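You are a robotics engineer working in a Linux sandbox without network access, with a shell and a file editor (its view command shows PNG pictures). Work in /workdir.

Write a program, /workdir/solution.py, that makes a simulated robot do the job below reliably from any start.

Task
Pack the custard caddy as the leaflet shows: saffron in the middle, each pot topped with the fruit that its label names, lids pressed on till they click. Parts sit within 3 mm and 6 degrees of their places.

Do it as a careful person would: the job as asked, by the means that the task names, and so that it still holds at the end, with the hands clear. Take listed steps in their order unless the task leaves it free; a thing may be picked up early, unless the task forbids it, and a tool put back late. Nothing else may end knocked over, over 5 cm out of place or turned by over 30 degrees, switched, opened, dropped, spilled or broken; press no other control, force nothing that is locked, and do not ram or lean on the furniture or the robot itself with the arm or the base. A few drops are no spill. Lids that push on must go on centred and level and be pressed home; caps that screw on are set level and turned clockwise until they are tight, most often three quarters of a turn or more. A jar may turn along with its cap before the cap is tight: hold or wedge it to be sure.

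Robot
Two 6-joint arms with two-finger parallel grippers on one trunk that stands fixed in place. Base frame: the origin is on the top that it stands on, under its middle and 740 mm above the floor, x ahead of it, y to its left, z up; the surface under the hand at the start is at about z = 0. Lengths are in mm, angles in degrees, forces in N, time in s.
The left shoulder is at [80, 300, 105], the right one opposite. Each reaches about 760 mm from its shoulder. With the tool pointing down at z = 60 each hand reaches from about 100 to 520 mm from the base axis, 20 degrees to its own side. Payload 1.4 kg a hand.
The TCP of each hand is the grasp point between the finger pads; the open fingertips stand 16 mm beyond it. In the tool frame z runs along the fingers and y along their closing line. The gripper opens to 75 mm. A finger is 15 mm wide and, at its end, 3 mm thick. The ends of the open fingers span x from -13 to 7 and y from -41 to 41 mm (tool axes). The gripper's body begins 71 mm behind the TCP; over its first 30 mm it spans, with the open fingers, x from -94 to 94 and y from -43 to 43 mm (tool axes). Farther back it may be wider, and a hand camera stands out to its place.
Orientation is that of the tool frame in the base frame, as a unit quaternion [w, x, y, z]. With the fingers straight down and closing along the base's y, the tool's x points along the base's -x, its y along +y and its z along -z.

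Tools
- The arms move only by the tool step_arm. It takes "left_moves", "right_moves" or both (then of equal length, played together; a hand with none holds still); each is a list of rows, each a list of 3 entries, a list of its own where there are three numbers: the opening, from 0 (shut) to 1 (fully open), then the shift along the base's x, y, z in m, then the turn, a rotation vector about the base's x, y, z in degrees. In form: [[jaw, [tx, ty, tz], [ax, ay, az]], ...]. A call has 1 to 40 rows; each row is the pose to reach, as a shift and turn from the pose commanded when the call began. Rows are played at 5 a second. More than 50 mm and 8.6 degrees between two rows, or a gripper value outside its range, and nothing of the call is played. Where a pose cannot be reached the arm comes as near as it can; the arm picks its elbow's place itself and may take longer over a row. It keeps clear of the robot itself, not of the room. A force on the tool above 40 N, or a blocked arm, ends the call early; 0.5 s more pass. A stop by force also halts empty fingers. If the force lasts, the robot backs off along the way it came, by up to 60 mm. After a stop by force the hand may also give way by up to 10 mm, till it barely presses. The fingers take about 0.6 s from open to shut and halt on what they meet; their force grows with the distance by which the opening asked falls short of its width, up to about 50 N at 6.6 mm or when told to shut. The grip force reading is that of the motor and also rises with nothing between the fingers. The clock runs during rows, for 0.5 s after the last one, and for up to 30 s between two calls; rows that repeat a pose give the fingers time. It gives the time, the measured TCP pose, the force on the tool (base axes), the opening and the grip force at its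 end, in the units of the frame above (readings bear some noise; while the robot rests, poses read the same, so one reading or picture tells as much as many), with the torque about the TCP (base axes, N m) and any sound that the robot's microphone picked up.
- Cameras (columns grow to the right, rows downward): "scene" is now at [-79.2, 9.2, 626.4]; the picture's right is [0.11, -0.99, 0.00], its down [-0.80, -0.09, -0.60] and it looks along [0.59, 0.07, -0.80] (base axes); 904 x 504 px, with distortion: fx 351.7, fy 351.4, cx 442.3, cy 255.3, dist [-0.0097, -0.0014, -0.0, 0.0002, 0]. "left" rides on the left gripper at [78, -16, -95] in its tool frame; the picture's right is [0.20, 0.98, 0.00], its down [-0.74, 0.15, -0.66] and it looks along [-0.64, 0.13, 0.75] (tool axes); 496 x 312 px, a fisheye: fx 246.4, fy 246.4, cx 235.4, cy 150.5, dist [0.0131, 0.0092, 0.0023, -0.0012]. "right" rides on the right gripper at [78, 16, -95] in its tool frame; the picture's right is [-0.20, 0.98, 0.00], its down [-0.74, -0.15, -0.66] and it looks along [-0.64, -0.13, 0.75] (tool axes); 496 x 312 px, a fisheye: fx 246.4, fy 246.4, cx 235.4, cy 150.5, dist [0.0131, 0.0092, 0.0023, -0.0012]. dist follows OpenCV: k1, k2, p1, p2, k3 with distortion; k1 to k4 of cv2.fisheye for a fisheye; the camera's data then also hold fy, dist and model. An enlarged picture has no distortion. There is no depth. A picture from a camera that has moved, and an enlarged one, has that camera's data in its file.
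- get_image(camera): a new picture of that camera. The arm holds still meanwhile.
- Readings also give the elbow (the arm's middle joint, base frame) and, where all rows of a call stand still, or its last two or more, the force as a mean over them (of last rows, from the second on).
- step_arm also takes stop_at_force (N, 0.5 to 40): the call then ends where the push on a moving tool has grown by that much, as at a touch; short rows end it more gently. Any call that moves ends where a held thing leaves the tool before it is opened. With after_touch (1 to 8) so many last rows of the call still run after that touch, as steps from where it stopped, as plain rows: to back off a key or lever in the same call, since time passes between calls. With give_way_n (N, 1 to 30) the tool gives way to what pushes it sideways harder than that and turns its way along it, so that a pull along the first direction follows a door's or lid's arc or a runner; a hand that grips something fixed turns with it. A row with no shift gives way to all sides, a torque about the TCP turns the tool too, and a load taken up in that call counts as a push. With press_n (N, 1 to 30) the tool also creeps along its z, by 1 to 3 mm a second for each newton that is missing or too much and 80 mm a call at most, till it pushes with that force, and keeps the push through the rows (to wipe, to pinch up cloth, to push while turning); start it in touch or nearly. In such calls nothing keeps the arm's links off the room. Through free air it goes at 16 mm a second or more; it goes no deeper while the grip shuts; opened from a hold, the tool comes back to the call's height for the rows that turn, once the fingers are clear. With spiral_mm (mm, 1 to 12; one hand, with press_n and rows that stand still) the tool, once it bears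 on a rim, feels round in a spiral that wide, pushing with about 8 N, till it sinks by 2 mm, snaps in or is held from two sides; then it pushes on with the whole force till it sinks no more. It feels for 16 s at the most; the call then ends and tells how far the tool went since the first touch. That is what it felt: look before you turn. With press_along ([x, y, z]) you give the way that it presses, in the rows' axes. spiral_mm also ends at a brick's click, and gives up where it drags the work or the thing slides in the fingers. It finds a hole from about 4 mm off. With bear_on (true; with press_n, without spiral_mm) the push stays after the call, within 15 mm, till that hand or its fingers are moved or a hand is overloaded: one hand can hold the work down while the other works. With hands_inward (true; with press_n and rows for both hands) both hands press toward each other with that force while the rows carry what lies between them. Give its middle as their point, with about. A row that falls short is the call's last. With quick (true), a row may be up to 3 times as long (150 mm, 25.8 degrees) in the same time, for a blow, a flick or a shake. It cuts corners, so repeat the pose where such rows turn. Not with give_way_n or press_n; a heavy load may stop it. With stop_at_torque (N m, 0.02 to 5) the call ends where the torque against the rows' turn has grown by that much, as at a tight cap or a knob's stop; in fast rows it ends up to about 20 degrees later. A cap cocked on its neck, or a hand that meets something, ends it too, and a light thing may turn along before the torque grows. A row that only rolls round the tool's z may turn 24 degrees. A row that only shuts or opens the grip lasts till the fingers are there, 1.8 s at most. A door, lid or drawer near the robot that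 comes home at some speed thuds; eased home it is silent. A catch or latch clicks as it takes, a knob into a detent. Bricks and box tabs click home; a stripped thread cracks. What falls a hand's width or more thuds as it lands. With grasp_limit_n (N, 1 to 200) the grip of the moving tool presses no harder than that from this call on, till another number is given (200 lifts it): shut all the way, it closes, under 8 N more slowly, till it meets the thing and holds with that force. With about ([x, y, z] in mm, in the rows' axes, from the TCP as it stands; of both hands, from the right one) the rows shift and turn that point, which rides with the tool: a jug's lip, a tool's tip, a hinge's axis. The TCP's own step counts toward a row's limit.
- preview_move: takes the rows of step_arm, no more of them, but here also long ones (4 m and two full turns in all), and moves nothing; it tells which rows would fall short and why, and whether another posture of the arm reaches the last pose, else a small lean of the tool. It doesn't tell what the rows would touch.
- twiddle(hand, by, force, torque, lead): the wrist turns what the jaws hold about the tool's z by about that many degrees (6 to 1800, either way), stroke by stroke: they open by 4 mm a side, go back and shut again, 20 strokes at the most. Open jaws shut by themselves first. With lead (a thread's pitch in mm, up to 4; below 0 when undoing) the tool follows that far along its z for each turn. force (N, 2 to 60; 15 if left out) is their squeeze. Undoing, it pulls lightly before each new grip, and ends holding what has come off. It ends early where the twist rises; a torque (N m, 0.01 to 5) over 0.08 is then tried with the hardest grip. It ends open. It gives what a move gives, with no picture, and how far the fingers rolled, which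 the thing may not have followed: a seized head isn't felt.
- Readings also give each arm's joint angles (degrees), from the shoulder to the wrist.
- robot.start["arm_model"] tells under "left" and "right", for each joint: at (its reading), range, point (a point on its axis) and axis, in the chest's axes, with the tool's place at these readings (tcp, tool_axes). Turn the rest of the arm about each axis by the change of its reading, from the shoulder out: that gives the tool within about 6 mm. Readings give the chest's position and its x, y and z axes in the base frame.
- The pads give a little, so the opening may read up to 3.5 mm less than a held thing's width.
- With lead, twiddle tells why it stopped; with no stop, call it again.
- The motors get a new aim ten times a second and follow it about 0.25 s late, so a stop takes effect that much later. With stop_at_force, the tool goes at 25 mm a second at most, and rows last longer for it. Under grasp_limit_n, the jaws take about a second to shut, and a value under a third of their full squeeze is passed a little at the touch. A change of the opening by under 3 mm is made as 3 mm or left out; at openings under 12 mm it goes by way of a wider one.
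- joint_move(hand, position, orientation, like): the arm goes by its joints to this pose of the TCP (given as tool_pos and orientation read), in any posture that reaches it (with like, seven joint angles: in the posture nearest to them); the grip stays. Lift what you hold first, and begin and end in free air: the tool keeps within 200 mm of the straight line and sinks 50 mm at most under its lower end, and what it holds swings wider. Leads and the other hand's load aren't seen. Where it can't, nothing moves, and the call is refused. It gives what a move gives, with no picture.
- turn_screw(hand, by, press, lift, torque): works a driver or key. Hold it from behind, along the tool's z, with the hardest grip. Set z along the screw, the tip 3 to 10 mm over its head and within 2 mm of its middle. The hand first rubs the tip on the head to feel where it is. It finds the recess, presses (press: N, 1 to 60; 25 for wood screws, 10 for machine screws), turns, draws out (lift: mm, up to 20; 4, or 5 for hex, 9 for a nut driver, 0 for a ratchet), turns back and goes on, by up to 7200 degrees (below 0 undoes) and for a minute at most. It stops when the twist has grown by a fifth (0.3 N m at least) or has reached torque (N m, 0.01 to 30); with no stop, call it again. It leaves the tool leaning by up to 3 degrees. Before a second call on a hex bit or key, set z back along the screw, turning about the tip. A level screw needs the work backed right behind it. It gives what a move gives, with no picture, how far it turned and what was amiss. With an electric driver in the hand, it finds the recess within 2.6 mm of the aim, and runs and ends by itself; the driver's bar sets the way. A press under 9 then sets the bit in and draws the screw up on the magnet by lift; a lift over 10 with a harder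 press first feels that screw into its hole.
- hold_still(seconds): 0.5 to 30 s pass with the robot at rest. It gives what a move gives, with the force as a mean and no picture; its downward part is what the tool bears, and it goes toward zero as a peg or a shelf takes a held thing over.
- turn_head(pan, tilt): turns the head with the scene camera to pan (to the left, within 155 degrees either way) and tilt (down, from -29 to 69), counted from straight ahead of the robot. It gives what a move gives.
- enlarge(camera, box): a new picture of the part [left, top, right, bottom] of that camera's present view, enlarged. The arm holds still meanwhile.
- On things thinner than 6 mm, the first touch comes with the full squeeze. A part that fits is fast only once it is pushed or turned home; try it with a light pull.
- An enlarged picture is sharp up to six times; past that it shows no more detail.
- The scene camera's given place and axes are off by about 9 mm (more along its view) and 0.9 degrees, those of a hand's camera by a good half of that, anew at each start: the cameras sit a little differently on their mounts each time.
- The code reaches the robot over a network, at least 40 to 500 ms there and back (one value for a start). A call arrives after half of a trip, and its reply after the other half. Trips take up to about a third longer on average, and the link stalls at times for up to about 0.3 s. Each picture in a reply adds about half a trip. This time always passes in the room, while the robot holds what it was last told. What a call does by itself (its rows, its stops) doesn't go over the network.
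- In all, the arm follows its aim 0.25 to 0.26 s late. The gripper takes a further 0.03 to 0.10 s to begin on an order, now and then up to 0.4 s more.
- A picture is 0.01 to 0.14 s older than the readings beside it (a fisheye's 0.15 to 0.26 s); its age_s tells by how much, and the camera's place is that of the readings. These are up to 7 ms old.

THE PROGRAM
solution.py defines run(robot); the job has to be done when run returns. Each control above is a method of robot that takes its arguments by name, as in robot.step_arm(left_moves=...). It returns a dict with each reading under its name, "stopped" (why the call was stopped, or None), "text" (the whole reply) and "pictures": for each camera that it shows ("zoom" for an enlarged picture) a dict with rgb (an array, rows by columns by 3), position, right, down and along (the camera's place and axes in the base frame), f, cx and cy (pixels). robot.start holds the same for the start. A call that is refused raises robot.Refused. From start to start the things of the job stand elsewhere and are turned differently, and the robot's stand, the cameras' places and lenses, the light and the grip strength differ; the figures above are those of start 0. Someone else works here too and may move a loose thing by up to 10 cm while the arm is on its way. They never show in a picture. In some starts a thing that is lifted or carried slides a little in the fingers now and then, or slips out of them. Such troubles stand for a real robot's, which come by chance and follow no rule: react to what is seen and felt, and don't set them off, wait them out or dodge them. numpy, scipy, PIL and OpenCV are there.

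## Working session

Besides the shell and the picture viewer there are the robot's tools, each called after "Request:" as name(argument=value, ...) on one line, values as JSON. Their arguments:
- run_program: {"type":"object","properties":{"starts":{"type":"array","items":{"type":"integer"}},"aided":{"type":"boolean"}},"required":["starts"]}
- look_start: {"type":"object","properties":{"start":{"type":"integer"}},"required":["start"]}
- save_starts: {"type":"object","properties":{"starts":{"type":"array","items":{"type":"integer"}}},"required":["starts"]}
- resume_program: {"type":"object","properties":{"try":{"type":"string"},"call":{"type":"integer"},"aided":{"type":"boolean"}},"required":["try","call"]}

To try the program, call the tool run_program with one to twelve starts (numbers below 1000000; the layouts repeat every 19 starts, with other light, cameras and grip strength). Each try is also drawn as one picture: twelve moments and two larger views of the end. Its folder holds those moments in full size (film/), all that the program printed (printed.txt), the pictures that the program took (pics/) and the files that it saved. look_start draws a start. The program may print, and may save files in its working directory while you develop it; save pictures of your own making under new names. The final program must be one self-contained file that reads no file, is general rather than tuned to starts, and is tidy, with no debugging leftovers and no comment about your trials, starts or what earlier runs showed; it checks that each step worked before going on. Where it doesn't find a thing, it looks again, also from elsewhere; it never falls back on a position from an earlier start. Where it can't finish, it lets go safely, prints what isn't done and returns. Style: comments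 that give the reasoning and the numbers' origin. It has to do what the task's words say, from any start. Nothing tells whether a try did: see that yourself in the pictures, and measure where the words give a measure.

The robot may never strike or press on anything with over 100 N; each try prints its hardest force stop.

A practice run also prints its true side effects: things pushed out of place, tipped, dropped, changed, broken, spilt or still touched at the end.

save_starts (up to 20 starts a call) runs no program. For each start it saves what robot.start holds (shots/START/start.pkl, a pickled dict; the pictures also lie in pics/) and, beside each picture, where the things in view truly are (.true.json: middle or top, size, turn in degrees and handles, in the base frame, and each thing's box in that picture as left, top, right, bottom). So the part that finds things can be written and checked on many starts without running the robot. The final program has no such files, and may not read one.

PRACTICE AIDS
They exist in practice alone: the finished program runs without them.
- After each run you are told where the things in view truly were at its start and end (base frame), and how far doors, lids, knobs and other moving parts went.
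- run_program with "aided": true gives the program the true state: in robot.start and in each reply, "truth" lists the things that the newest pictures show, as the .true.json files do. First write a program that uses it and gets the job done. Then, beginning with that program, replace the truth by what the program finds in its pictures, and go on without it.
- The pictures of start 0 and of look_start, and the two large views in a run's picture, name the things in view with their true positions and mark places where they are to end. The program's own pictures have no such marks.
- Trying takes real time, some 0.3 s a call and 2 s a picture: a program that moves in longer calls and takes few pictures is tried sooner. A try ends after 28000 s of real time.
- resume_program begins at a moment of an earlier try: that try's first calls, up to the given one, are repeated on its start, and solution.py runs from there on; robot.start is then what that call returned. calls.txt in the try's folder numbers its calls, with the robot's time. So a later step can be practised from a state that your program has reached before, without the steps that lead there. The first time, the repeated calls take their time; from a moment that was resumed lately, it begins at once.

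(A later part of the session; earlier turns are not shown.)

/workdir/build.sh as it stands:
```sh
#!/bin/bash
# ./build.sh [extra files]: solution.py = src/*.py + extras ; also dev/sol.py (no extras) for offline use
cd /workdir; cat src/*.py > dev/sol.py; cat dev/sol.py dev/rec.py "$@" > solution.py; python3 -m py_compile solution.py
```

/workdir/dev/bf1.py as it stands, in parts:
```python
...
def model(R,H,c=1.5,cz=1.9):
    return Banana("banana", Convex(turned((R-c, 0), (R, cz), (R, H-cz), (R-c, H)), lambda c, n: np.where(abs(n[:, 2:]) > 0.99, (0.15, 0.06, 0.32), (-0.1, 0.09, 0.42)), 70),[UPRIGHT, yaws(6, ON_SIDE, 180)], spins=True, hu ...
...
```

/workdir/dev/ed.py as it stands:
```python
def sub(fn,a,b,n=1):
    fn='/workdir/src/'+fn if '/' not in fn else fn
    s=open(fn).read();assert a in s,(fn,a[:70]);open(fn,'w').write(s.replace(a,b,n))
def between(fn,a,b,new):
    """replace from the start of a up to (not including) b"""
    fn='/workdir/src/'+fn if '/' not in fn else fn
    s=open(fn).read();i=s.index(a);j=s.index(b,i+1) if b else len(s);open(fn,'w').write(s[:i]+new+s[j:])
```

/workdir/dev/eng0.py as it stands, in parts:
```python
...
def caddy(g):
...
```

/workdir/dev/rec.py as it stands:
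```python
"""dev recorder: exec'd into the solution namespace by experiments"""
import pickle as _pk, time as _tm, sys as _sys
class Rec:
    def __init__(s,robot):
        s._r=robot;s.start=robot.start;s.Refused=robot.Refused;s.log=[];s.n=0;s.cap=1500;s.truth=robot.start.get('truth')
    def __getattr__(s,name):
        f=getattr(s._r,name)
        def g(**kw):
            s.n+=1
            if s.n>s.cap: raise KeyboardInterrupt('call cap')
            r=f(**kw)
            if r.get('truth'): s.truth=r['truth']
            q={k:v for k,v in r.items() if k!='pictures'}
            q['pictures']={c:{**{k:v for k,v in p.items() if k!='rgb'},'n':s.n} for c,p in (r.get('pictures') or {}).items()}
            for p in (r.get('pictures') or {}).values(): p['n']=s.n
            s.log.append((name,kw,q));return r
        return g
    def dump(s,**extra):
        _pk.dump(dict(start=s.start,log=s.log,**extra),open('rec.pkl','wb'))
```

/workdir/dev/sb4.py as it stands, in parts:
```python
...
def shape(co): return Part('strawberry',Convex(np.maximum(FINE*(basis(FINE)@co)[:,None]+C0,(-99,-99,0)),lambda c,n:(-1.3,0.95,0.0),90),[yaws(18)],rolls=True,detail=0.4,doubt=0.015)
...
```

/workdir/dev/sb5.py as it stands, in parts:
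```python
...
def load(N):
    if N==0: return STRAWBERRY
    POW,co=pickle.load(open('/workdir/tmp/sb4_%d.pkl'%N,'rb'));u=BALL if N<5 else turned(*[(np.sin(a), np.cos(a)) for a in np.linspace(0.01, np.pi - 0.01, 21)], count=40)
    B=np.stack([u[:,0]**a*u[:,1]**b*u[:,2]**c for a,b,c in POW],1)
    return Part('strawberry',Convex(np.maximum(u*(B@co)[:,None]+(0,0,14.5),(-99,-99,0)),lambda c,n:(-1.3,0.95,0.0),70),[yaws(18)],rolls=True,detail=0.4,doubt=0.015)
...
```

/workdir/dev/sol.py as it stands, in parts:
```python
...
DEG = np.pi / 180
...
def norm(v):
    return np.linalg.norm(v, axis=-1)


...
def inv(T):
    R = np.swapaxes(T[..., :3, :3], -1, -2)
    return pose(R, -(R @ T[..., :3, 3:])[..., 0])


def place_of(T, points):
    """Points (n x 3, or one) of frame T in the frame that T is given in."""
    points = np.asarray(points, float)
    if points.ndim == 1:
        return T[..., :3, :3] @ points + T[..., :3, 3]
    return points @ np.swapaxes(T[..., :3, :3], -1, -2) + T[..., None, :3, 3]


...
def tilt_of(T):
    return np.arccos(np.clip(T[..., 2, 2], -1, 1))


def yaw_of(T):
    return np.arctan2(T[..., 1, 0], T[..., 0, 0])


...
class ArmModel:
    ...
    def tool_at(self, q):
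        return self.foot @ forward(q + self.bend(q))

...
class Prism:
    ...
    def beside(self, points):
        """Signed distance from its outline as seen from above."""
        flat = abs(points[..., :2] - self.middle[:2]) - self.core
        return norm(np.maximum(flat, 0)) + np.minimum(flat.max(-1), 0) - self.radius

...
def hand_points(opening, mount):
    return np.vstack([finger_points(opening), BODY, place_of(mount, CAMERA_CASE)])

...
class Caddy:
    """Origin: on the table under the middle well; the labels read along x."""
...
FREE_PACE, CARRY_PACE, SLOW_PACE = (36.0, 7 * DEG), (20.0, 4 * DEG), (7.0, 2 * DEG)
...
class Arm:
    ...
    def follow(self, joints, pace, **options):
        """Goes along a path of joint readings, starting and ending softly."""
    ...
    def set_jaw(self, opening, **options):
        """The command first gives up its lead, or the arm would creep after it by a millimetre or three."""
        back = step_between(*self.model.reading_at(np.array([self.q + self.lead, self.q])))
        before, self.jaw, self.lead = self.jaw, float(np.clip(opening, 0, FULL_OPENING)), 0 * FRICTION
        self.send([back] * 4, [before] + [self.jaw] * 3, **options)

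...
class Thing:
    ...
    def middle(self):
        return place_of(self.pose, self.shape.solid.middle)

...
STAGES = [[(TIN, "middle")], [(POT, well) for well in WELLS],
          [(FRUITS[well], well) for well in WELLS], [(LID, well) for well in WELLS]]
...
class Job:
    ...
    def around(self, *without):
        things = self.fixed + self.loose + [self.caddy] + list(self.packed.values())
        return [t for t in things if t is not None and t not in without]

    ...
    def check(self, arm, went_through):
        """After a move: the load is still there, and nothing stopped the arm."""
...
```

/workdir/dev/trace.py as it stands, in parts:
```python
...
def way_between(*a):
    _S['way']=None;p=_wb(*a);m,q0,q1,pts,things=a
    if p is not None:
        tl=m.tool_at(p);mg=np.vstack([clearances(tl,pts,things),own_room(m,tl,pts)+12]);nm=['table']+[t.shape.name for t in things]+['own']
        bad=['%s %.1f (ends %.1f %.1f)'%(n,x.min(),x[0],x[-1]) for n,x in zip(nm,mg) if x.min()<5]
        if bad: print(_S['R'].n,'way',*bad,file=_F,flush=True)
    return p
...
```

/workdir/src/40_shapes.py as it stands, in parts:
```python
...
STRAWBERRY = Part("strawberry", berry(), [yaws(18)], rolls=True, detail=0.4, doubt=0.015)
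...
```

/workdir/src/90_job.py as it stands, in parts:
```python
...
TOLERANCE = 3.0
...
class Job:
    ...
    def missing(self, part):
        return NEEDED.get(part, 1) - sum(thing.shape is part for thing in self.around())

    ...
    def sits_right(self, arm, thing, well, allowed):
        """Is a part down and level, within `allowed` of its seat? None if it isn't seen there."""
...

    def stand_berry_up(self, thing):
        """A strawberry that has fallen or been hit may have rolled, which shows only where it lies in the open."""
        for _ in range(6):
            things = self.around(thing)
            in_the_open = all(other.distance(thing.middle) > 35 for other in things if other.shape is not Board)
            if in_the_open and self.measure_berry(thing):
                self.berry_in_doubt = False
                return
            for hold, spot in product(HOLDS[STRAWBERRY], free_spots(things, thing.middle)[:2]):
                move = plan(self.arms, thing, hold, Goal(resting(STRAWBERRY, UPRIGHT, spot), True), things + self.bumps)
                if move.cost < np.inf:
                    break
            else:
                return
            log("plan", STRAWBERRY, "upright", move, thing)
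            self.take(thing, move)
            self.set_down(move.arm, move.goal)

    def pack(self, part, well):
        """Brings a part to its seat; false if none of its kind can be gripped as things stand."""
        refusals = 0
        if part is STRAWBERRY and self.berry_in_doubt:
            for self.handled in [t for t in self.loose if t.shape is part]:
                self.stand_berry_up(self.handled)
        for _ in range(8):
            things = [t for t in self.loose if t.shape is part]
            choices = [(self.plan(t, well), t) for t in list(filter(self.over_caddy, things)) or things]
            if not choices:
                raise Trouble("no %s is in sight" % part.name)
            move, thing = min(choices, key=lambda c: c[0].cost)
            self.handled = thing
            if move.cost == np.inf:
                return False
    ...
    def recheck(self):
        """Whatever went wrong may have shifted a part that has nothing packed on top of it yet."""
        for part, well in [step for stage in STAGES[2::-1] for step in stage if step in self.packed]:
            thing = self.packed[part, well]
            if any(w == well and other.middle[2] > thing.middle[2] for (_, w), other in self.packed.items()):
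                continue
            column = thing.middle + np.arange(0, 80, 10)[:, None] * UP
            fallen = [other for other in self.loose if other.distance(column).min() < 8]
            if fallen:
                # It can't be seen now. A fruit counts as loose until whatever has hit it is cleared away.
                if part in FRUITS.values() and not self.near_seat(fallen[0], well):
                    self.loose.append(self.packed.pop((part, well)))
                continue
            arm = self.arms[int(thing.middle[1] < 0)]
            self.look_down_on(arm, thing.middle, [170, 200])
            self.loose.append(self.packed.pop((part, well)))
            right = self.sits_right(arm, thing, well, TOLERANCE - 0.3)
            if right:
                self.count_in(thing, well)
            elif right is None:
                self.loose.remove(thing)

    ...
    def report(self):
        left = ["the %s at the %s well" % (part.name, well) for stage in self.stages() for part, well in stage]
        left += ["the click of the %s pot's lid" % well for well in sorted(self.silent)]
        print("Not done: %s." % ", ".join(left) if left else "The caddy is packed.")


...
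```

```bash
cd /workdir && cp -r src tmp/src_bak18 && sed -n 292,502p src/90_job.py
```

```text
        load, part = arm.load, arm.load.thing.shape
        view = self.look_at(arm, load.thing, 7)
        guess, axes = arm.tool @ load.taken, arm.tool[:3, :3]
        shape = part
        if part in (BANANA, LID):
            shape = Squeezed(part, load.taken[1, :3], min((arm.opening + 0.5) / load.hold.width, 1))
        found = fit(shape, guess, view, part.leeway(guess, (0.7, 0.7, 0.7), (1, 2.5, 1.5), axes), tries=2)
        slid = fit(shape, guess, view, part.leeway(guess, (3, 1.5, 5), (2, 8, 4), axes), tries=4)
        log("slid", found.score, slid.score)
        if slid.score > found.score + 0.1 and slid.is_real(view):
            found, load.taken = slid, inv(arm.tool) @ slid.pose
        log("in hand", view, part, found, guess, shape)
        if not found.is_real(view):
            raise Trouble("the %s doesn't sit in the fingers as it should" % part.name)
        load.thing.pose, load.grasp = found.pose, inv(arm.tool) @ found.pose

    def home_in(self, arm, look, wanted, within):
        """Corrects until a picture from that very place agrees as well; false if the hand is blocked."""
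        for _ in range(4):
            if not arm.settle(wanted(), within):
                return False
            look()
            if arm.miss(wanted()) < 1.3 * within:
                break
        return True

    # --- taking a part ---

    def plan(self, thing, well):
        """The first hold that can be made to work, keeping off places where the fingers were stopped if it can."""
        part = thing.shape
        for bumps in [self.bumps] + [[]] * bool(self.bumps):
            for hold in HOLDS[part]:
                for any_spin in (False, True) if part in TURNED_AS_DRAWN else (True,):
                    goal = Goal(self.seat(part, well), any_spin, True)
                    move = plan(self.arms, thing, hold, goal, self.around(thing) + bumps)
                    if move.cost < np.inf:
                        return move
        return move

    def approach(self, thing, well, move):
        """Looks at a thing from the planned side and thinks again, until the plan stands."""
        if thing.shape is STRAWBERRY or (thing.shape is BANANA and abs(thing.pose[2, 2]) < 0.7):
            # The hand that comes for them may see neither the berry's leaves nor a face of a slice on edge.
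            self.look_down_on(move.arm, thing.middle, [170, 200], facing=thing.pose[:3, 2])
            self.inspect(move.arm, thing, True)
            move = self.plan(thing, well)
        for _ in range(3):
            arm = move.arm
            if move.cost == np.inf:
                break
            arm.open_to(*move.hold.opening_for(move.grip))
            tools = np.array([backed(thing.pose @ move.grip, d) for d in np.linspace(LOOK_FAR, LOOK_NEAR, 5)])
            room = clearance(tools, hand_points(arm.jaw, arm.model.mount), self.around(thing))
            room = np.minimum(room, own_room(arm.model, tools, hand_points(arm.jaw, arm.model.mount)))
            self.travel(arm, next(iter(tools[(arm.model.slack(tools) > 0) & (room > 5)]), tools[-1]))
            self.inspect(arm, thing, True)
            move = self.plan(thing, well)
            if move.arm is arm and norm(step_between(arm.tool, thing.pose @ move.grip)[3:]) < 30 * DEG:
                break
        return move

    def grip(self, arm, thing, hold):
        """Shuts the fingers, which pushes the part to the middle between them."""
        arm.set_jaw(0, grasp_limit_n=hold.force)
        log("gripped", arm, thing)
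        if not -7 < arm.opening - hold.width < 4:
            arm.set_jaw(hold.width + hold.play)
            raise Trouble("the fingers missed the %s" % thing.shape.name)
        grasp = inv(arm.tool) @ thing.pose
        arm.load = Load(thing, hold, shifted(grasp, -Y * place_of(grasp, hold.height * UP)[1]), arm.opening)

    def take(self, thing, move):
        arm, hold, part = move.arm, move.hold, thing.shape
        planned = inv(pose(p=thing.middle)) @ thing.pose @ move.grip

        def tool():
            # A round fruit's heading is only roughly seen, so the hand keeps to the planned one.
            return shifted(planned, thing.middle) if part.rolls else thing.pose @ move.grip

        def look():
            self.inspect(arm, thing, False)

        arm.open_to(*hold.opening_for(move.grip))
        self.travel(arm, backed(tool(), LOOK_NEAR))
        if self.over_caddy(thing):
            self.follow_caddy(arm)
        look()
        # Aim with the fingertips just short of the part, so that the last stretch is a short one.
        overlap = FINGERTIP - place_of(inv(move.grip), part.hull.cloud)[:, 2].min()
        if not (arm.settle(backed(tool(), min(overlap + 4, LOOK_NEAR)), 1.5 if hold is HOLDS[part][0] else 1.0)
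                and arm.glide(tool()) and not (arm.strained and arm.miss(tool()) > 4)
                and self.home_in(arm, look, tool, 1.8)):
            tips = [(0, side * (arm.opening / 2 + 2), FINGERTIP) for side in (-1, 1)]
            self.bumps += [Thing(Bump, arm.tool @ pose(p=tip)) for tip in tips]
            # Drawn together, fingers that were pushed against something come free without carrying it off.
            arm.set_jaw(hold.width + 3, grasp_limit_n=6)
            raise Trouble("something is in the fingers' way at the %s" % part.name)
        log("before grip", arm, tool(), thing)
        self.grip(arm, thing, hold)
        self.check(arm, arm.rise(LIFT))
        self.check_grasp(arm)
        self.bumps = []

    def nudge(self, thing):
        """Pushes a thing that is too hemmed in for a grip toward free room."""
        found = way_to_nudge(self.arms, thing, self.around(thing))
        log("nudge", found and (found[0].side, found[2]))
        if found:
            arm, tool, push = found
            beside = shifted(tool, -thing.middle)
            self.travel(arm, shifted(tool, LIFT * UP))
            if self.over_caddy(thing):
                self.follow_caddy(arm)
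            self.inspect(arm, thing, False)
            arm.set_jaw(0, grasp_limit_n=10)
            tool = shifted(beside, thing.middle)
            if arm.settle(shifted(tool, (LIFT - 15) * UP), 1.0) and arm.glide(tool) and arm.miss(tool) < 4:
                arm.glide(shifted(tool, push), stop_at_force=6)

    # --- leaving it ---

    def leaving_pose(self, arm, goal):
        T = way_to_leave(arm.model, arm.load, goal, self.around(arm.load.thing))
        if T is None:
            raise Trouble("the %s can't be put there from this grip" % arm.load.thing.shape.name)
        return T

    def let_go(self, arm):
        """Fingers that can't open freely are wedged, and would carry the work off: they try higher up."""
        load = arm.load
        for _ in range(3):
            arm.set_jaw(max(load.opening, load.hold.width) + load.hold.play)
            log("opened", arm.opening - arm.jaw)
            if arm.opening > arm.jaw - 1.2:
                break
            arm.set_jaw(0)
            arm.rise(4)
        else:
            arm.set_jaw(load.hold.width + 2)
        arm.load = None

    def set_down(self, arm, goal):
        load, T = arm.load, self.leaving_pose(arm, goal)
        self.travel(arm, shifted(T, 25 * UP) @ inv(load.grasp))
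        # If it meets the table early and slides in the fingers, it is down all the same.
        flat_slice = load.thing.shape is BANANA and abs(T[2, 2]) > 0.8
        arm.glide(shifted(T, 2.5 * UP * flat_slice) @ inv(load.grasp))
        self.let_go(arm)
        load.thing.pose = goal.pose if load.thing.shape.spins or tilt_of(inv(goal.pose) @ T) > DEG else T
        self.check(arm, arm.rise(LIFT))

    def release_height(self, load, seat):
        """The least at which the opened fingers miss the pot even if the hand sinks by 2.5 mm.

        A round fruit that fell even that far would roll, so it is always let go at its lowest.
        """
        heights = load.hold.drop + np.arange(0, 8, 0.5)
        tools = shifted(seat, (heights - 2.5)[:, None] * UP) @ inv(load.grasp)
        clear = clearance(tools, finger_points(load.hold.width + load.hold.play), self.packed.values()) > 1
        return heights[0 if load.thing.shape.rolls else np.argmax(clear) if clear.any() else -1]

    def lay_fruit(self, arm, seat):
        """Nothing guides a fruit, so the aim is checked by a picture at the very height at which it is let go."""
        load = arm.load
        drop = self.release_height(load, self.caddy.pose @ seat)
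        # The apple's weight lies toward its skin, and as it lands it slides that way by an eighth of its fall.
        over_seat = seat @ pose(p=drop * (UP - Y / 8 * (load.thing.shape is APPLE)))

        def tool():
            return self.caddy.pose @ over_seat @ inv(load.grasp)

        self.check(arm, arm.glide(shifted(tool(), UP)))
        self.check(arm, self.home_in(arm, lambda: self.follow_caddy(arm), tool, 0.9))
        log("down", arm, tool(), drop)
        self.let_go(arm)

    def insert(self, arm, well, any_spin):
        """Brings the load over its seat, aims from two heights, lowers it and lets go."""
        load, part = arm.load, arm.load.thing.shape
        seat = inv(self.caddy.pose) @ self.leaving_pose(arm, Goal(self.seat(part, well), any_spin, True))
        # How far above its seat the part first meets something. A lid has to pass over the fruit, too.
        entry = {TIN: WELL_DEPTH, POT: WELL_DEPTH, LID: RIM - SHOULDER}.get(part, RIM - CUSTARD_TOP)
        hover = entry + (34 if part is LID else 15)

        def tool(height):
            return shifted(self.caddy.pose @ seat, height * UP) @ inv(load.grasp)

        def aim():
            self.check_grasp(arm)
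            self.follow_caddy(arm)
            self.leaving_pose(arm, Goal(self.caddy.pose @ seat, False, True))

        self.travel(arm, tool(hover))
        for _ in range(3):
            aim()
            self.check(arm, arm.glide(tool(entry + 4)))
            aim()
            if part in FRUITS.values():
                self.lay_fruit(arm, seat)
                break
            self.check(arm, arm.settle(tool(entry + 3), 1.0))
            log("above", arm, tool(entry + 3), "")
            self.check(arm, arm.glide(tool(load.hold.drop)))
            log("down", arm, tool(load.hold.drop), "")
            low_enough = tool(min(entry - 2, 5))[2, 3]
            if arm.tool[2, 3] > low_enough and not arm.strained:
                # Far out, the joints' friction may swallow the last millimetres.
                self.check(arm, arm.glide(tool(load.hold.drop)))
                log("down", arm, tool(load.hold.drop), "again")
            if arm.tool[2, 3] < low_enough:
```

```bash
cd /workdir/dev && cat > /tmp/e1.py <<'EOF'
from ed import sub
sub('90_job.py','''    def stand_berry_up(self, thing):
        """A strawberry that has fallen or been hit may have rolled, which shows only where it lies in the open."""
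        for _ in range(6):''','''    def stand_berry_up(self, thing):
        """A strawberry that has fallen or been hit may have rolled, which shows only where it lies in the open."""
        self.handled = thing
        for _ in range(6):''')
sub('90_job.py','''        if part is STRAWBERRY and self.berry_in_doubt:
            for self.handled in [t for t in self.loose if t.shape is part]:
                self.stand_berry_up(self.handled)
''','''        if part is STRAWBERRY and self.berry_in_doubt and not self.missing(part):
            self.stand_berry_up(next(t for t in self.loose if t.shape is part))
''')
sub('90_job.py','''                    self.loose.append(self.packed.pop((part, well)))
                continue
''','''                    self.loose.append(self.packed.pop((part, well)))
                    self.berry_in_doubt |= part is STRAWBERRY
                continue
''')
sub('90_job.py','''            right = self.sits_right(arm, thing, well, TOLERANCE - 0.3)
            if right:
''','''            right = self.sits_right(arm, thing, well, TOLERANCE - 0.3)
            self.berry_in_doubt |= part is STRAWBERRY and not right
            if right:
''')
sub('90_job.py','''        print("Not done: %s." % ", ".join(left) if left else "The caddy is packed.")
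''','''        if self.berry_in_doubt and (STRAWBERRY, "strawberry") in self.packed:
            left.append("the check that the strawberry lies on its flat side")
        print("Not done: %s." % ", ".join(left) if left else "The caddy is packed.")
''')
EOF
python3 - < /tmp/e1.py; cd ..; grep -n "^WELLS" -A3 src/*.py; awk 'length > 120' src/*.py; cat dev/drops.py; cat dev/roll.py; diff tmp/src_bak17/40_shapes.py src/40_shapes.py
```

```text
src/40_shapes.py:12:WELLS = {"apple": (-50, 50), "banana": (50, 50), "strawberry": (-50, -50), "grape": (50, -50)}
src/40_shapes.py-13-INKS = {"apple": (-0.38, -0.35, 0.25), "banana": (0.09, 0.0, 0.55),
src/40_shapes.py-14-        "strawberry": (-0.59, 0.5, -0.1), "grape": (-0.65, 0.2, -0.4)}
src/40_shapes.py-15-

import os as _os
_seed=int(_os.getcwd().split('start')[-1].split('_')[0]);_rng=np.random.default_rng(_seed)
_DROP=sorted([int(_rng.integers(0,5)),int(_rng.integers(1,5)),int(_rng.integers(5,9)),int(_rng.integers(5,9)),int(_rng.integers(9,13)),int(_rng.integers(9,13))])
_go=Job.go
def _go2(self,arm,joints):
    if arm.load and _DROP and len(self.packed)>=_DROP[0]:
        held=arm.load.thing;points=np.vstack([hand_points(max(arm.jaw,arm.opening),arm.model.mount),place_of(arm.load.grasp,held.shape.solid.cloud)])
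        path=way_between(arm.model,arm.q,joints,points,self.around(held))
        mids=place_of(inv(self.caddy.pose)@arm.model.tool_at(path)@arm.load.grasp,held.shape.solid.middle)
        over=Caddy.solid.beside(mids)
        if over[-1]<1 and over[0]>1:
            d=(np.r_[0,norm(np.diff(mids[:,:2],axis=0))]+1e-3)*np.where(over<25,2.5,1);k=_rng.choice(len(d),p=d/d.sum());_DROP.pop(0)
            arm.follow(path[:k+1],CARRY_PACE);arm.set_jaw(arm.opening+12);log('DROP',held.shape.name,mids[k].round());arm.opening=0
            self.check(arm,True)
    _go(self,arm,joints)
Job.go=_go2

import os as _os
_seed=int(_os.getcwd().split('start')[-1].split('_')[0]);_rng=np.random.default_rng(_seed);_CYC=[0];_A=[]
_log0=log
def _berry():
    return next((x for x in _S['R'].truth or [] if 'straw' in x['name']),None)
def log(tag,*a):
    if tag!='attitude': return _log0(tag,*a)
    views,th,R=a;x=_berry() or {}
    _A.append(dict(views=[dict(n=v.n,camera=v.camera,f=v.f,centre=v.centre) for v in views],middle=th.middle,R=R,truth=x,outlines=[berry_outline(v,th.middle) for v in views]));_pk.dump(_A,open('att.pkl','wb'))
    _log0('attitude','tilt %.0f yaw %.0f TRUE tilt %s yaw %s'%(tilt_of(R)/DEG,yaw_of(R)/DEG,x.get('tilt'),x.get('yaw')),_true(th.shape,th.pose))
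def _pack_all(self):
    while _CYC[0]<_CYCLES or self.berry_in_doubt:
        thing=self.handled=next(t for t in self.loose if t.shape is STRAWBERRY)
        if not self.berry_in_doubt:
            spot=free_spots(self.around(thing),thing.middle)[int(_rng.integers(2))]
            move=plan(self.arms,thing,HOLDS[STRAWBERRY][0],Goal(resting(STRAWBERRY,UPRIGHT,spot),True),self.around(thing))
            if move.cost==np.inf: move=self.plan(thing,'strawberry')
            arm=move.arm;self.look_down_on(arm,thing.middle,[170,200]);self.inspect(arm,thing,True,False)
            self.take(thing,move)
            tools=pose(tool_axes(_rng.random(300)*2*np.pi,_rng.uniform(-50,50,300)*DEG)@rot_about(X,_rng.uniform(-30,30,300)*DEG),spot+55*UP)
            ok=effort(arm.model,tools,50,self.around(thing))<np.inf
            tl=tilt_of(tools@arm.load.grasp)*ok
            self.travel(arm,tools[np.argmax(tl*_rng.uniform(.5,1,300))]);_CYC[0]+=1
            arm.set_jaw(50);arm.load=None;arm.rise(40);self.berry_in_doubt=True
            self.look_down_on(arm,spot,[240,280]);arm.look(spot+ring(120,0))
            L=_truths(STRAWBERRY);log('DROP',_berry())
            if not L: raise Trouble('dropped out of sight')
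            thing.pose=standing(*(L[0][0]+_rng.normal(0,1.5,3)*[1,1,0]-14.5*UP),_rng.random()*6.28)
        self.stand_berry_up(thing)
        log('RESULT','doubt',self.berry_in_doubt,_berry());self.berry_in_doubt=False
Job.pack_all=_pack_all
_CYCLES=3
245a246,277
> def berry_outline(view, middle):
>     """48 planes through the eye that touch the strawberry: their normals, and their distances from `middle`."""
>     axes, outward = least_turn(UP, unit(view.eye - middle)), ring(1, 0, 48)
>     x, y = np.mgrid[-100:101, -100:101] / 4
>     patch, radius = np.dstack([x, y, 0 * x]), np.hypot(x, y)
>     red = view.sample(view.colours(1.5), middle + patch @ axes.T)[..., 1]
>     # Its shaded side is hardly red, so the line is drawn only a quarter of the way from the table's hue.
>     mask = (red > 0.25 * np.median(red[radius < 10]) + 0.75 * np.median(red[radius > 24])).astype(np.uint8)
>     labels = cv2.connectedComponents(cv2.morphologyEx(mask, cv2.MORPH_OPEN, disc(2)))[1]
>     reach = (patch[labels == np.median(labels[(radius < 12) & (labels > 0)])] @ outward.T).max(0)
>     return unit(outward + UP * reach[:, None] / norm(view.eye - middle)) @ axes.T, reach
> 
> 
> def berry_attitude(outlines):
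>     """The attitude in which the strawberry best fits these outlines, whatever their places and sizes.
> 
>     An outline is 0.7 mm out of round and is measured to 0.2 mm, so it takes several to tell.
>     """
>     normals, reaches = map(np.array, zip(*outlines))
>     free, cloud = ring(1, 1, 48), STRAWBERRY.hull.cloud - STRAWBERRY.solid.middle
>     beyond_free, rng = np.eye(48) - free @ np.linalg.pinv(free), np.random.default_rng(0)
> 
>     def misfit(R):
>         errors = (reaches - (normals @ R @ cloud.T).max(-1)) @ beyond_free
>         return np.log1p((errors / 0.25) ** 2).mean()
> 
>     best = sorted(Rotation.random(10000, 0).as_matrix(), key=misfit)[:25]
>     for spread in (6, 3, 1.5):
>         best = [min([R, *rot(rng.normal(0, spread * DEG, (50, 3))) @ R], key=misfit) for R in best]
>     return min(best, key=misfit)
> 
> 
```

```bash
cd /workdir && cat > dev/dropberry.py <<'EOF'

import os as _os
_seed=int(_os.getcwd().split('start')[-1].split('_')[0]);_rng=np.random.default_rng(_seed)
_DROP=[1]
del STAGES[3]
_go=Job.go
def _go2(self,arm,joints):
    if arm.load and _DROP and arm.load.thing.shape is STRAWBERRY:
        held=arm.load.thing;points=np.vstack([hand_points(max(arm.jaw,arm.opening),arm.model.mount),place_of(arm.load.grasp,held.shape.solid.cloud)])
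        path=way_between(arm.model,arm.q,joints,points,self.around(held))
        mids=place_of(inv(self.caddy.pose)@arm.model.tool_at(path)@arm.load.grasp,held.shape.solid.middle)
        over=Caddy.solid.beside(mids)
        if over[-1]<1 and over[0]>1:
            d=(np.r_[0,norm(np.diff(mids[:,:2],axis=0))]+1e-3)*np.where(over<25,2.5,1);k=_rng.choice(len(d),p=d/d.sum());_DROP.pop(0)
            arm.follow(path[:k+1],CARRY_PACE);arm.set_jaw(arm.opening+12);log('DROP',held.shape.name,mids[k].round());arm.opening=0
            self.check(arm,True)
    _go(self,arm,joints)
Job.go=_go2
_log0=log
def log(tag,*a):
    if tag!='attitude': return _log0(tag,*a)
    views,th,R=a
    _log0('attitude','tilt %.0f yaw %.0f'%(tilt_of(R)/DEG,yaw_of(R)/DEG),th.middle.round())
EOF
./build.sh dev/trace.py dev/dropberry.py && echo ok
```

```text
ok
```

Request:
run_program(starts=[422,423,424,425])

```text
start 422: the program ran to its end; ended at 804 s after 467 calls; force stops 0; side effects: none; picture: runs/080_start422/film.png
truly, at the start (base frame, mm): custard caddy middle [362.0, -56.0, 15.0], turned -93.0 degrees; saffron tin middle [372.0, 399.0, 20.0], turned 7.0 degrees; custard pot middle [252.0, 318.0, 37.0], turned 38.0 degrees; custard pot middle [318.0, 221.0, 37.0], turned 90.0 degrees; custard pot middle [447.0, 324.0, 37.0], turned 102.0 degrees; custard pot middle [409.0, 197.0, 37.0], turned -148.0 degrees; ripe strawberry middle [188.0, -218.0, 14.0], turned 104.0 degrees; seedless grape middle [479.0, -416.0, 21.0], turned 100.0 degrees; apple piece middle [445.0, -478.0, 11.0], turned -21.0 degrees; banana slice middle [468.0, 76.0, 14.0], turned 175.0 degrees; dome lid middle [314.0, -361.0, 32.0], turned 70.0 degrees; dome lid middle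 [327.0, -477.0, 22.0], turned 154.0 degrees; dome lid middle [423.0, -311.0, 32.0], turned 90.0 degrees; dome lid middle [377.0, -216.0, 32.0], turned 169.0 degrees; lid board middle [373.0, -315.0, 5.0], turned -90.0 degrees; pot board middle [368.0, 225.0, 5.0], turned -90.0 degrees
truly, at the end (base frame, mm): custard caddy middle [362.0, -56.0, 15.0], turned -93.0 degrees; saffron tin middle [365.0, -57.0, 31.0], turned -63.0 degrees; custard pot middle [316.0, -4.0, 38.0], turned 139.0 degrees; custard pot middle [311.0, -104.0, 38.0], turned 77.0 degrees; custard pot middle [411.0, -110.0, 38.0], turned 99.0 degrees; custard pot middle [416.0, -9.0, 38.0], turned -132.0 degrees; ripe strawberry middle [319.0, -4.0, 69.0], turned -94.0 degrees; seedless grape middle [312.0, -103.0, 66.0], turned 165.0 degrees; apple piece middle [417.0, -9.0, 66.0], turned -93.0 degrees; banana slice middle [411.0, -109.0, 63.0], turned -134.0 degrees; dome lid middle [314.0, -360.0, 32.0], turned 70.0 degrees; dome lid middle [327.0, -477.0, 22.0], turned 154.0 degrees; dome lid middle [423.0, -311.0, 32.0], turned 90.0 degrees; dome lid middle [376.0, -216.0, 32.0], turned 169.0 degrees; lid board middle [373.0, -315.0, 5.0], turned -90.0 degrees; pot board middle [368.0, 225.0, 5.0], turned -90.0 degrees
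Starting afresh: the strawberry slipped in the fingers.
The caddy is packed.
calls 467 real 659 cpu 186

start 423: the program ran to its end; ended at 855 s after 508 calls; force stops 0; side effects: none; picture: runs/080_start423/film.png
truly, at the start (base frame, mm): custard caddy middle [325.0, -50.0, 15.0], turned 1.0 degrees; saffron tin middle [216.0, 181.0, 20.0], turned -86.0 degrees; custard pot middle [362.0, 351.0, 37.0], turned -8.0 degrees; custard pot middle [318.0, 221.0, 37.0], turned 90.0 degrees; custard pot middle [511.0, 275.0, 32.0], turned 11.0 degrees; custard pot middle [418.0, 221.0, 37.0], turned 90.0 degrees; ripe strawberry middle [283.0, -241.0, 24.0], turned 88.0 degrees; seedless grape middle [463.0, -196.0, 11.0], turned 17.0 degrees; apple piece middle [200.0, -253.0, 11.0], turned 83.0 degrees; banana slice middle [253.0, 296.0, 18.0], turned -17.0 degrees; dome lid middle [322.0, -338.0, 32.0], turned -166.0 degrees; dome lid middle [240.0, -471.0, 27.0], turned -130.0 degrees; dome lid middle [410.0, -331.0, 32.0], turned 88.0 degrees; dome lid middle [453.0, -436.0, 32.0], turned 27.0 degrees; lid board middle [360.0, -334.0, 5.0], turned -92.0 degrees; pot board middle [368.0, 225.0, 5.0], turned -90.0 degrees
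truly, at the end (base frame, mm): custard caddy middle [325.0, -50.0, 15.0], turned 1.0 degrees; saffron tin middle [325.0, -47.0, 31.0], turned -135.0 degrees; custard pot middle [374.0, 3.0, 38.0], turned -8.0 degrees; custard pot middle [275.0, -98.0, 38.0], turned 75.0 degrees; custard pot middle [275.0, 2.0, 38.0], turned 28.0 degrees; custard pot middle [375.0, -97.0, 38.0], turned 86.0 degrees; ripe strawberry middle [275.0, -98.0, 69.0], turned -2.0 degrees; seedless grape middle [375.0, -97.0, 66.0], turned -22.0 degrees; apple piece middle [276.0, 2.0, 66.0], turned 1.0 degrees; banana slice middle [373.0, 3.0, 63.0], turned -9.0 degrees; dome lid middle [322.0, -338.0, 32.0], turned -166.0 degrees; dome lid middle [240.0, -471.0, 27.0], turned -130.0 degrees; dome lid middle [410.0, -331.0, 32.0], turned 88.0 degrees; dome lid middle [453.0, -436.0, 32.0], turned 27.0 degrees; lid board middle [360.0, -334.0, 5.0], turned -92.0 degrees; pot board middle [368.0, 225.0, 5.0], turned -90.0 degrees
Starting afresh: the pot isn't where it was.
Starting afresh: the strawberry slipped in the fingers.
The caddy is packed.
calls 508 real 658 cpu 169

start 424: the program ran to its end; ended at 934 s after 523 calls; force stops 0; side effects: none; picture: runs/080_start424/film.png
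truly, at the start (base frame, mm): custard caddy middle [364.0, 85.0, 15.0], turned -84.0 degrees; saffron tin middle [454.0, -62.0, 30.0], turned -4.0 degrees; custard pot middle [289.0, 553.0, 27.0], turned 175.0 degrees; custard pot middle [318.0, 387.0, 37.0], turned -10.0 degrees; custard pot middle [394.0, 554.0, 27.0], turned 20.0 degrees; custard pot middle [422.0, 413.0, 37.0], turned -113.0 degrees; ripe strawberry middle [199.0, -100.0, 14.0], turned -5.0 degrees; seedless grape middle [373.0, 226.0, 11.0], turned -179.0 degrees; apple piece middle [498.0, -217.0, 18.0], turned 18.0 degrees; banana slice middle [231.0, 454.0, 14.0], turned -94.0 degrees; dome lid middle [337.0, -214.0, 32.0], turned -105.0 degrees; dome lid middle [351.0, -362.0, 22.0], turned 58.0 degrees; dome lid middle [418.0, -171.0, 32.0], turned 90.0 degrees; dome lid middle [491.0, -310.0, 27.0], turned -68.0 degrees; lemon wedge middle [368.0, 283.0, 20.0], turned 175.0 degrees; pot board middle [368.0, 375.0, 5.0], turned -90.0 degrees
truly, at the end (base frame, mm): custard caddy middle [364.0, 85.0, 15.0], turned -84.0 degrees; saffron tin middle [366.0, 86.0, 31.0], turned -4.0 degrees; custard pot middle [321.0, 31.0, 38.0], turned 135.0 degrees; custard pot middle [420.0, 41.0, 38.0], turned -60.0 degrees; custard pot middle [312.0, 131.0, 38.0], turned -10.0 degrees; custard pot middle [411.0, 141.0, 38.0], turned -123.0 degrees; ripe strawberry middle [312.0, 130.0, 69.0], turned -85.0 degrees; seedless grape middle [321.0, 30.0, 66.0], turned 63.0 degrees; apple piece middle [411.0, 139.0, 66.0], turned -84.0 degrees; banana slice middle [422.0, 40.0, 63.0], turned 125.0 degrees; dome lid middle [337.0, -215.0, 32.0], turned -106.0 degrees; dome lid middle [351.0, -362.0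, 22.0], turned 58.0 degrees; dome lid middle [418.0, -172.0, 32.0], turned 90.0 degrees; dome lid middle [490.0, -310.0, 27.0], turned -68.0 degrees; pot board middle [368.0, 375.0, 5.0], turned -90.0 degrees; lemon wedge middle [368.0, 282.0, 20.0], turned 175.0 degrees
Starting afresh: the strawberry slipped in the fingers.
The caddy is packed.
calls 523 real 743 cpu 188

start 425: the program ran to its end; ended at 2591 s after 936 calls; force stops 0; side effects: none; picture: runs/080_start425/film.png
truly, at the start (base frame, mm): custard caddy middle [317.0, 50.0, 15.0], turned -90.0 degrees; saffron tin middle [211.0, 299.0, 30.0], turned 140.0 degrees; custard pot middle [362.0, 453.0, 37.0], turned -159.0 degrees; custard pot middle [280.0, 331.0, 37.0], turned 90.0 degrees; custard pot middle [471.0, 351.0, 32.0], turned -100.0 degrees; custard pot middle [372.0, 362.0, 37.0], turned 7.0 degrees; ripe strawberry middle [140.0, -117.0, 14.0], turned -11.0 degrees; seedless grape middle [279.0, -403.0, 11.0], turned -22.0 degrees; apple piece middle [367.0, -116.0, 21.0], turned -113.0 degrees; banana slice middle [169.0, 134.0, 8.0], turned -58.0 degrees; dome lid middle [267.0, -269.0, 32.0], turned 90.0 degrees; dome lid middle [362.0, -370.0, 27.0], turned 149.0 degrees; dome lid middle [367.0, -211.0, 32.0], turned 87.0 degrees; dome lid middle [467.0, -281.0, 22.0], turned -19.0 degrees; lemon wedge middle [329.0, 242.0, 20.0], turned 175.0 degrees; pot board middle [330.0, 335.0, 5.0], turned -90.0 degrees
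truly, at the end (base frame, mm): custard caddy middle [318.0, 50.0, 15.0], turned -90.0 degrees; saffron tin middle [319.0, 50.0, 31.0], turned 50.0 degrees; custard pot middle [270.0, 0.0, 38.0], turned 76.0 degrees; custard pot middle [369.0, 100.0, 38.0], turned -151.0 degrees; custard pot middle [270.0, 101.0, 38.0], turned -120.0 degrees; custard pot middle [370.0, -1.0, 38.0], turned 12.0 degrees; ripe strawberry middle [110.0, -216.0, 14.0], turned -118.0 degrees; seedless grape middle [269.0, -1.0, 66.0], turned 55.0 degrees; apple piece middle [370.0, 99.0, 66.0], turned -90.0 degrees; banana slice middle [370.0, 0.0, 63.0], turned -118.0 degrees; dome lid middle [267.0, -269.0, 32.0], turned 90.0 degrees; dome lid middle [362.0, -370.0, 27.0], turned 149.0 degrees; dome lid middle [367.0, -211.0, 32.0], turned 87.0 degrees; dome lid middle [467.0, -281.0, 22.0], turned -19.0 degrees; pot board middle [330.0, 335.0, 5.0], turned -90.0 degrees; lemon wedge middle [329.0, 242.0, 20.0], turned 175.0 degrees
Starting afresh: the strawberry slipped in the fingers.
Starting afresh: the strawberry can't be gripped where it lies.
Starting afresh: the strawberry can't be gripped where it lies.
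Starting afresh: the strawberry can't be gripped where it lies.
Starting afresh: the strawberry can't be gripped where it lies.
Starting afresh: the strawberry can't be gripped where it lies.
Starting afresh: the strawberry can't be gripped where it lies.
Starting afresh: the strawberry can't be gripped where it lies.
Not done: the strawberry at the strawberry well.
calls 936 real 2488 cpu 1414
```

```bash
cd /workdir; for s in 422 423 424; do echo == $s; grep -n "DROP\|attitude\|TROUBLE\|plan.*straw" runs/080_start$s/*.txt | grep -v calls.txt | cut -c1-220; done; ls runs/080_start425 | head -20; cat dev/tr.py | head -30
```

```text
== 422
runs/080_start422/trace.txt:80:171 plan pot strawberry cost 2.8 left final (True, True, 0) lean 0 at [255. 321.  37.]
runs/080_start422/trace.txt:142:284 plan strawberry strawberry cost 7.2 right final (True, False, 0) lean 15 at [ 189. -214.   15.]
runs/080_start422/trace.txt:150:304 DROP strawberry [ 17. -81. 103.]
runs/080_start422/trace.txt:152:304 TROUBLE the strawberry slipped in the fingers
runs/080_start422/trace.txt:170:342 plan strawberry upright cost 3.2 right final (False, True, 0) lean 0 at [281. -68.  44.]
runs/080_start422/trace.txt:179:373 attitude tilt 4 yaw -121 [179. -78.  15.]
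runs/080_start422/trace.txt:180:373 plan strawberry strawberry cost 6.3 right final (True, False, 0) lean 15 at [179. -78.  15.]
runs/080_start422/trace.txt:196:404 plan strawberry strawberry cost 9.9 right final (True, False, 2) lean 8 at [319.  -3.  70.]
== 423
runs/080_start423/trace.txt:56:120 plan pot strawberry cost 3.6 left final (True, True, 0) lean 15 at [324. 227.  37.]
runs/080_start423/trace.txt:90:176 TROUBLE the pot isn't where it was
runs/080_start423/trace.txt:169:333 plan strawberry strawberry cost 6.6 right final (True, False, 0) lean 15 at [ 287. -235.   25.]
runs/080_start423/trace.txt:177:350 DROP strawberry [-53. -91.  96.]
runs/080_start423/trace.txt:179:350 TROUBLE the strawberry slipped in the fingers
runs/080_start423/trace.txt:194:386 plan strawberry upright cost 3.0 right final (False, True, 0) lean 8 at [ 318. -163.   16.]
runs/080_start423/trace.txt:201:414 attitude tilt 159 yaw 118 [ 315. -246.   24.]
runs/080_start423/trace.txt:202:414 plan strawberry upright cost 32.1 right final (False, True, 0) lean 135 at [ 315. -246.   24.]
runs/080_start423/trace.txt:209:446 attitude tilt 95 yaw 162 [ 193. -319.   14.]
runs/080_start423/trace.txt:210:446 plan strawberry upright cost 40.0 right final (False, True, 0) lean 82 at [ 193. -319.   14.]
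runs/080_start423/trace.txt:217:475 attitude tilt 6 yaw -6 [ 321. -422.   23.]
runs/080_start423/trace.txt:218:475 plan strawberry strawberry cost 7.0 right final (True, False, 0) lean 15 at [ 321. -422.   23.]
== 424
runs/080_start424/trace.txt:80:162 plan pot strawberry cost 3.9 left final (True, True, 0) lean 15 at [405. 552.  27.]
runs/080_start424/trace.txt:124:250 plan strawberry strawberry cost 7.2 left final (True, False, 0) lean 15 at [ 203. -100.   15.]
runs/080_start424/trace.txt:132:269 DROP strawberry [ -5. -72. 100.]
runs/080_start424/trace.txt:134:269 TROUBLE the strawberry slipped in the fingers
runs/080_start424/trace.txt:152:308 plan strawberry upright cost 3.9 left final (False, True, 0) lean 0 at [288.  97.  43.]
runs/080_start424/trace.txt:161:340 attitude tilt 81 yaw 135 [188.  75.  14.]
runs/080_start424/trace.txt:162:340 plan strawberry upright cost 12.6 right final (False, True, 0) lean 30 at [188.  75.  14.]
runs/080_start424/trace.txt:169:372 attitude tilt 5 yaw -1 [180.  73.  15.]
runs/080_start424/trace.txt:170:372 plan strawberry strawberry cost 7.3 left final (True, False, 0) lean 15 at [180.  73.  15.]
calls.txt
dbg_0018_caddy_caddy.jpg
dbg_0021_caddy_caddy.jpg
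dbg_0024_caddy_caddy.jpg
dbg_0026_caddy_caddy.jpg
dbg_0029_caddy_caddy.jpg
dbg_0032_caddy_caddy.jpg
dbg_0034_caddy_caddy.jpg
dbg_0036_caddy_caddy.jpg
dbg_0041_caddy_caddy.jpg
dbg_0044_caddy_caddy.jpg
dbg_0046_caddy_caddy.jpg
dbg_0048_caddy_caddy.jpg
dbg_0050_caddy_caddy.jpg
dbg_0052_caddy_caddy.jpg
dbg_0054_caddy_caddy.jpg
dbg_0056_caddy_caddy.jpg
dbg_0060_inspect_tin.jpg
dbg_0062_inspect_tin.jpg
dbg_0066_inspect_tin.jpg
# truth history of one thing: tr.py RUN START word [lo hi]
from rp import *
a=sys.argv;r=rec(int(a[1]),int(a[2]));last=None;lo,hi=(int(a[4]),int(a[5])) if len(a)>4 else (0,9999)
for k,(name,kw,q) in enumerate(r['log'],1):
    t=[(x['centre'],x['yaw'],x['tilt']) for x in q.get('truth',[]) if a[3] in x['name']]
    if t and t!=last and lo<=k<=hi: print(k,name[:4],str(t).replace('.0',''),q.get('heard') or '',end=' | ')
    if t: last=t
print()
```

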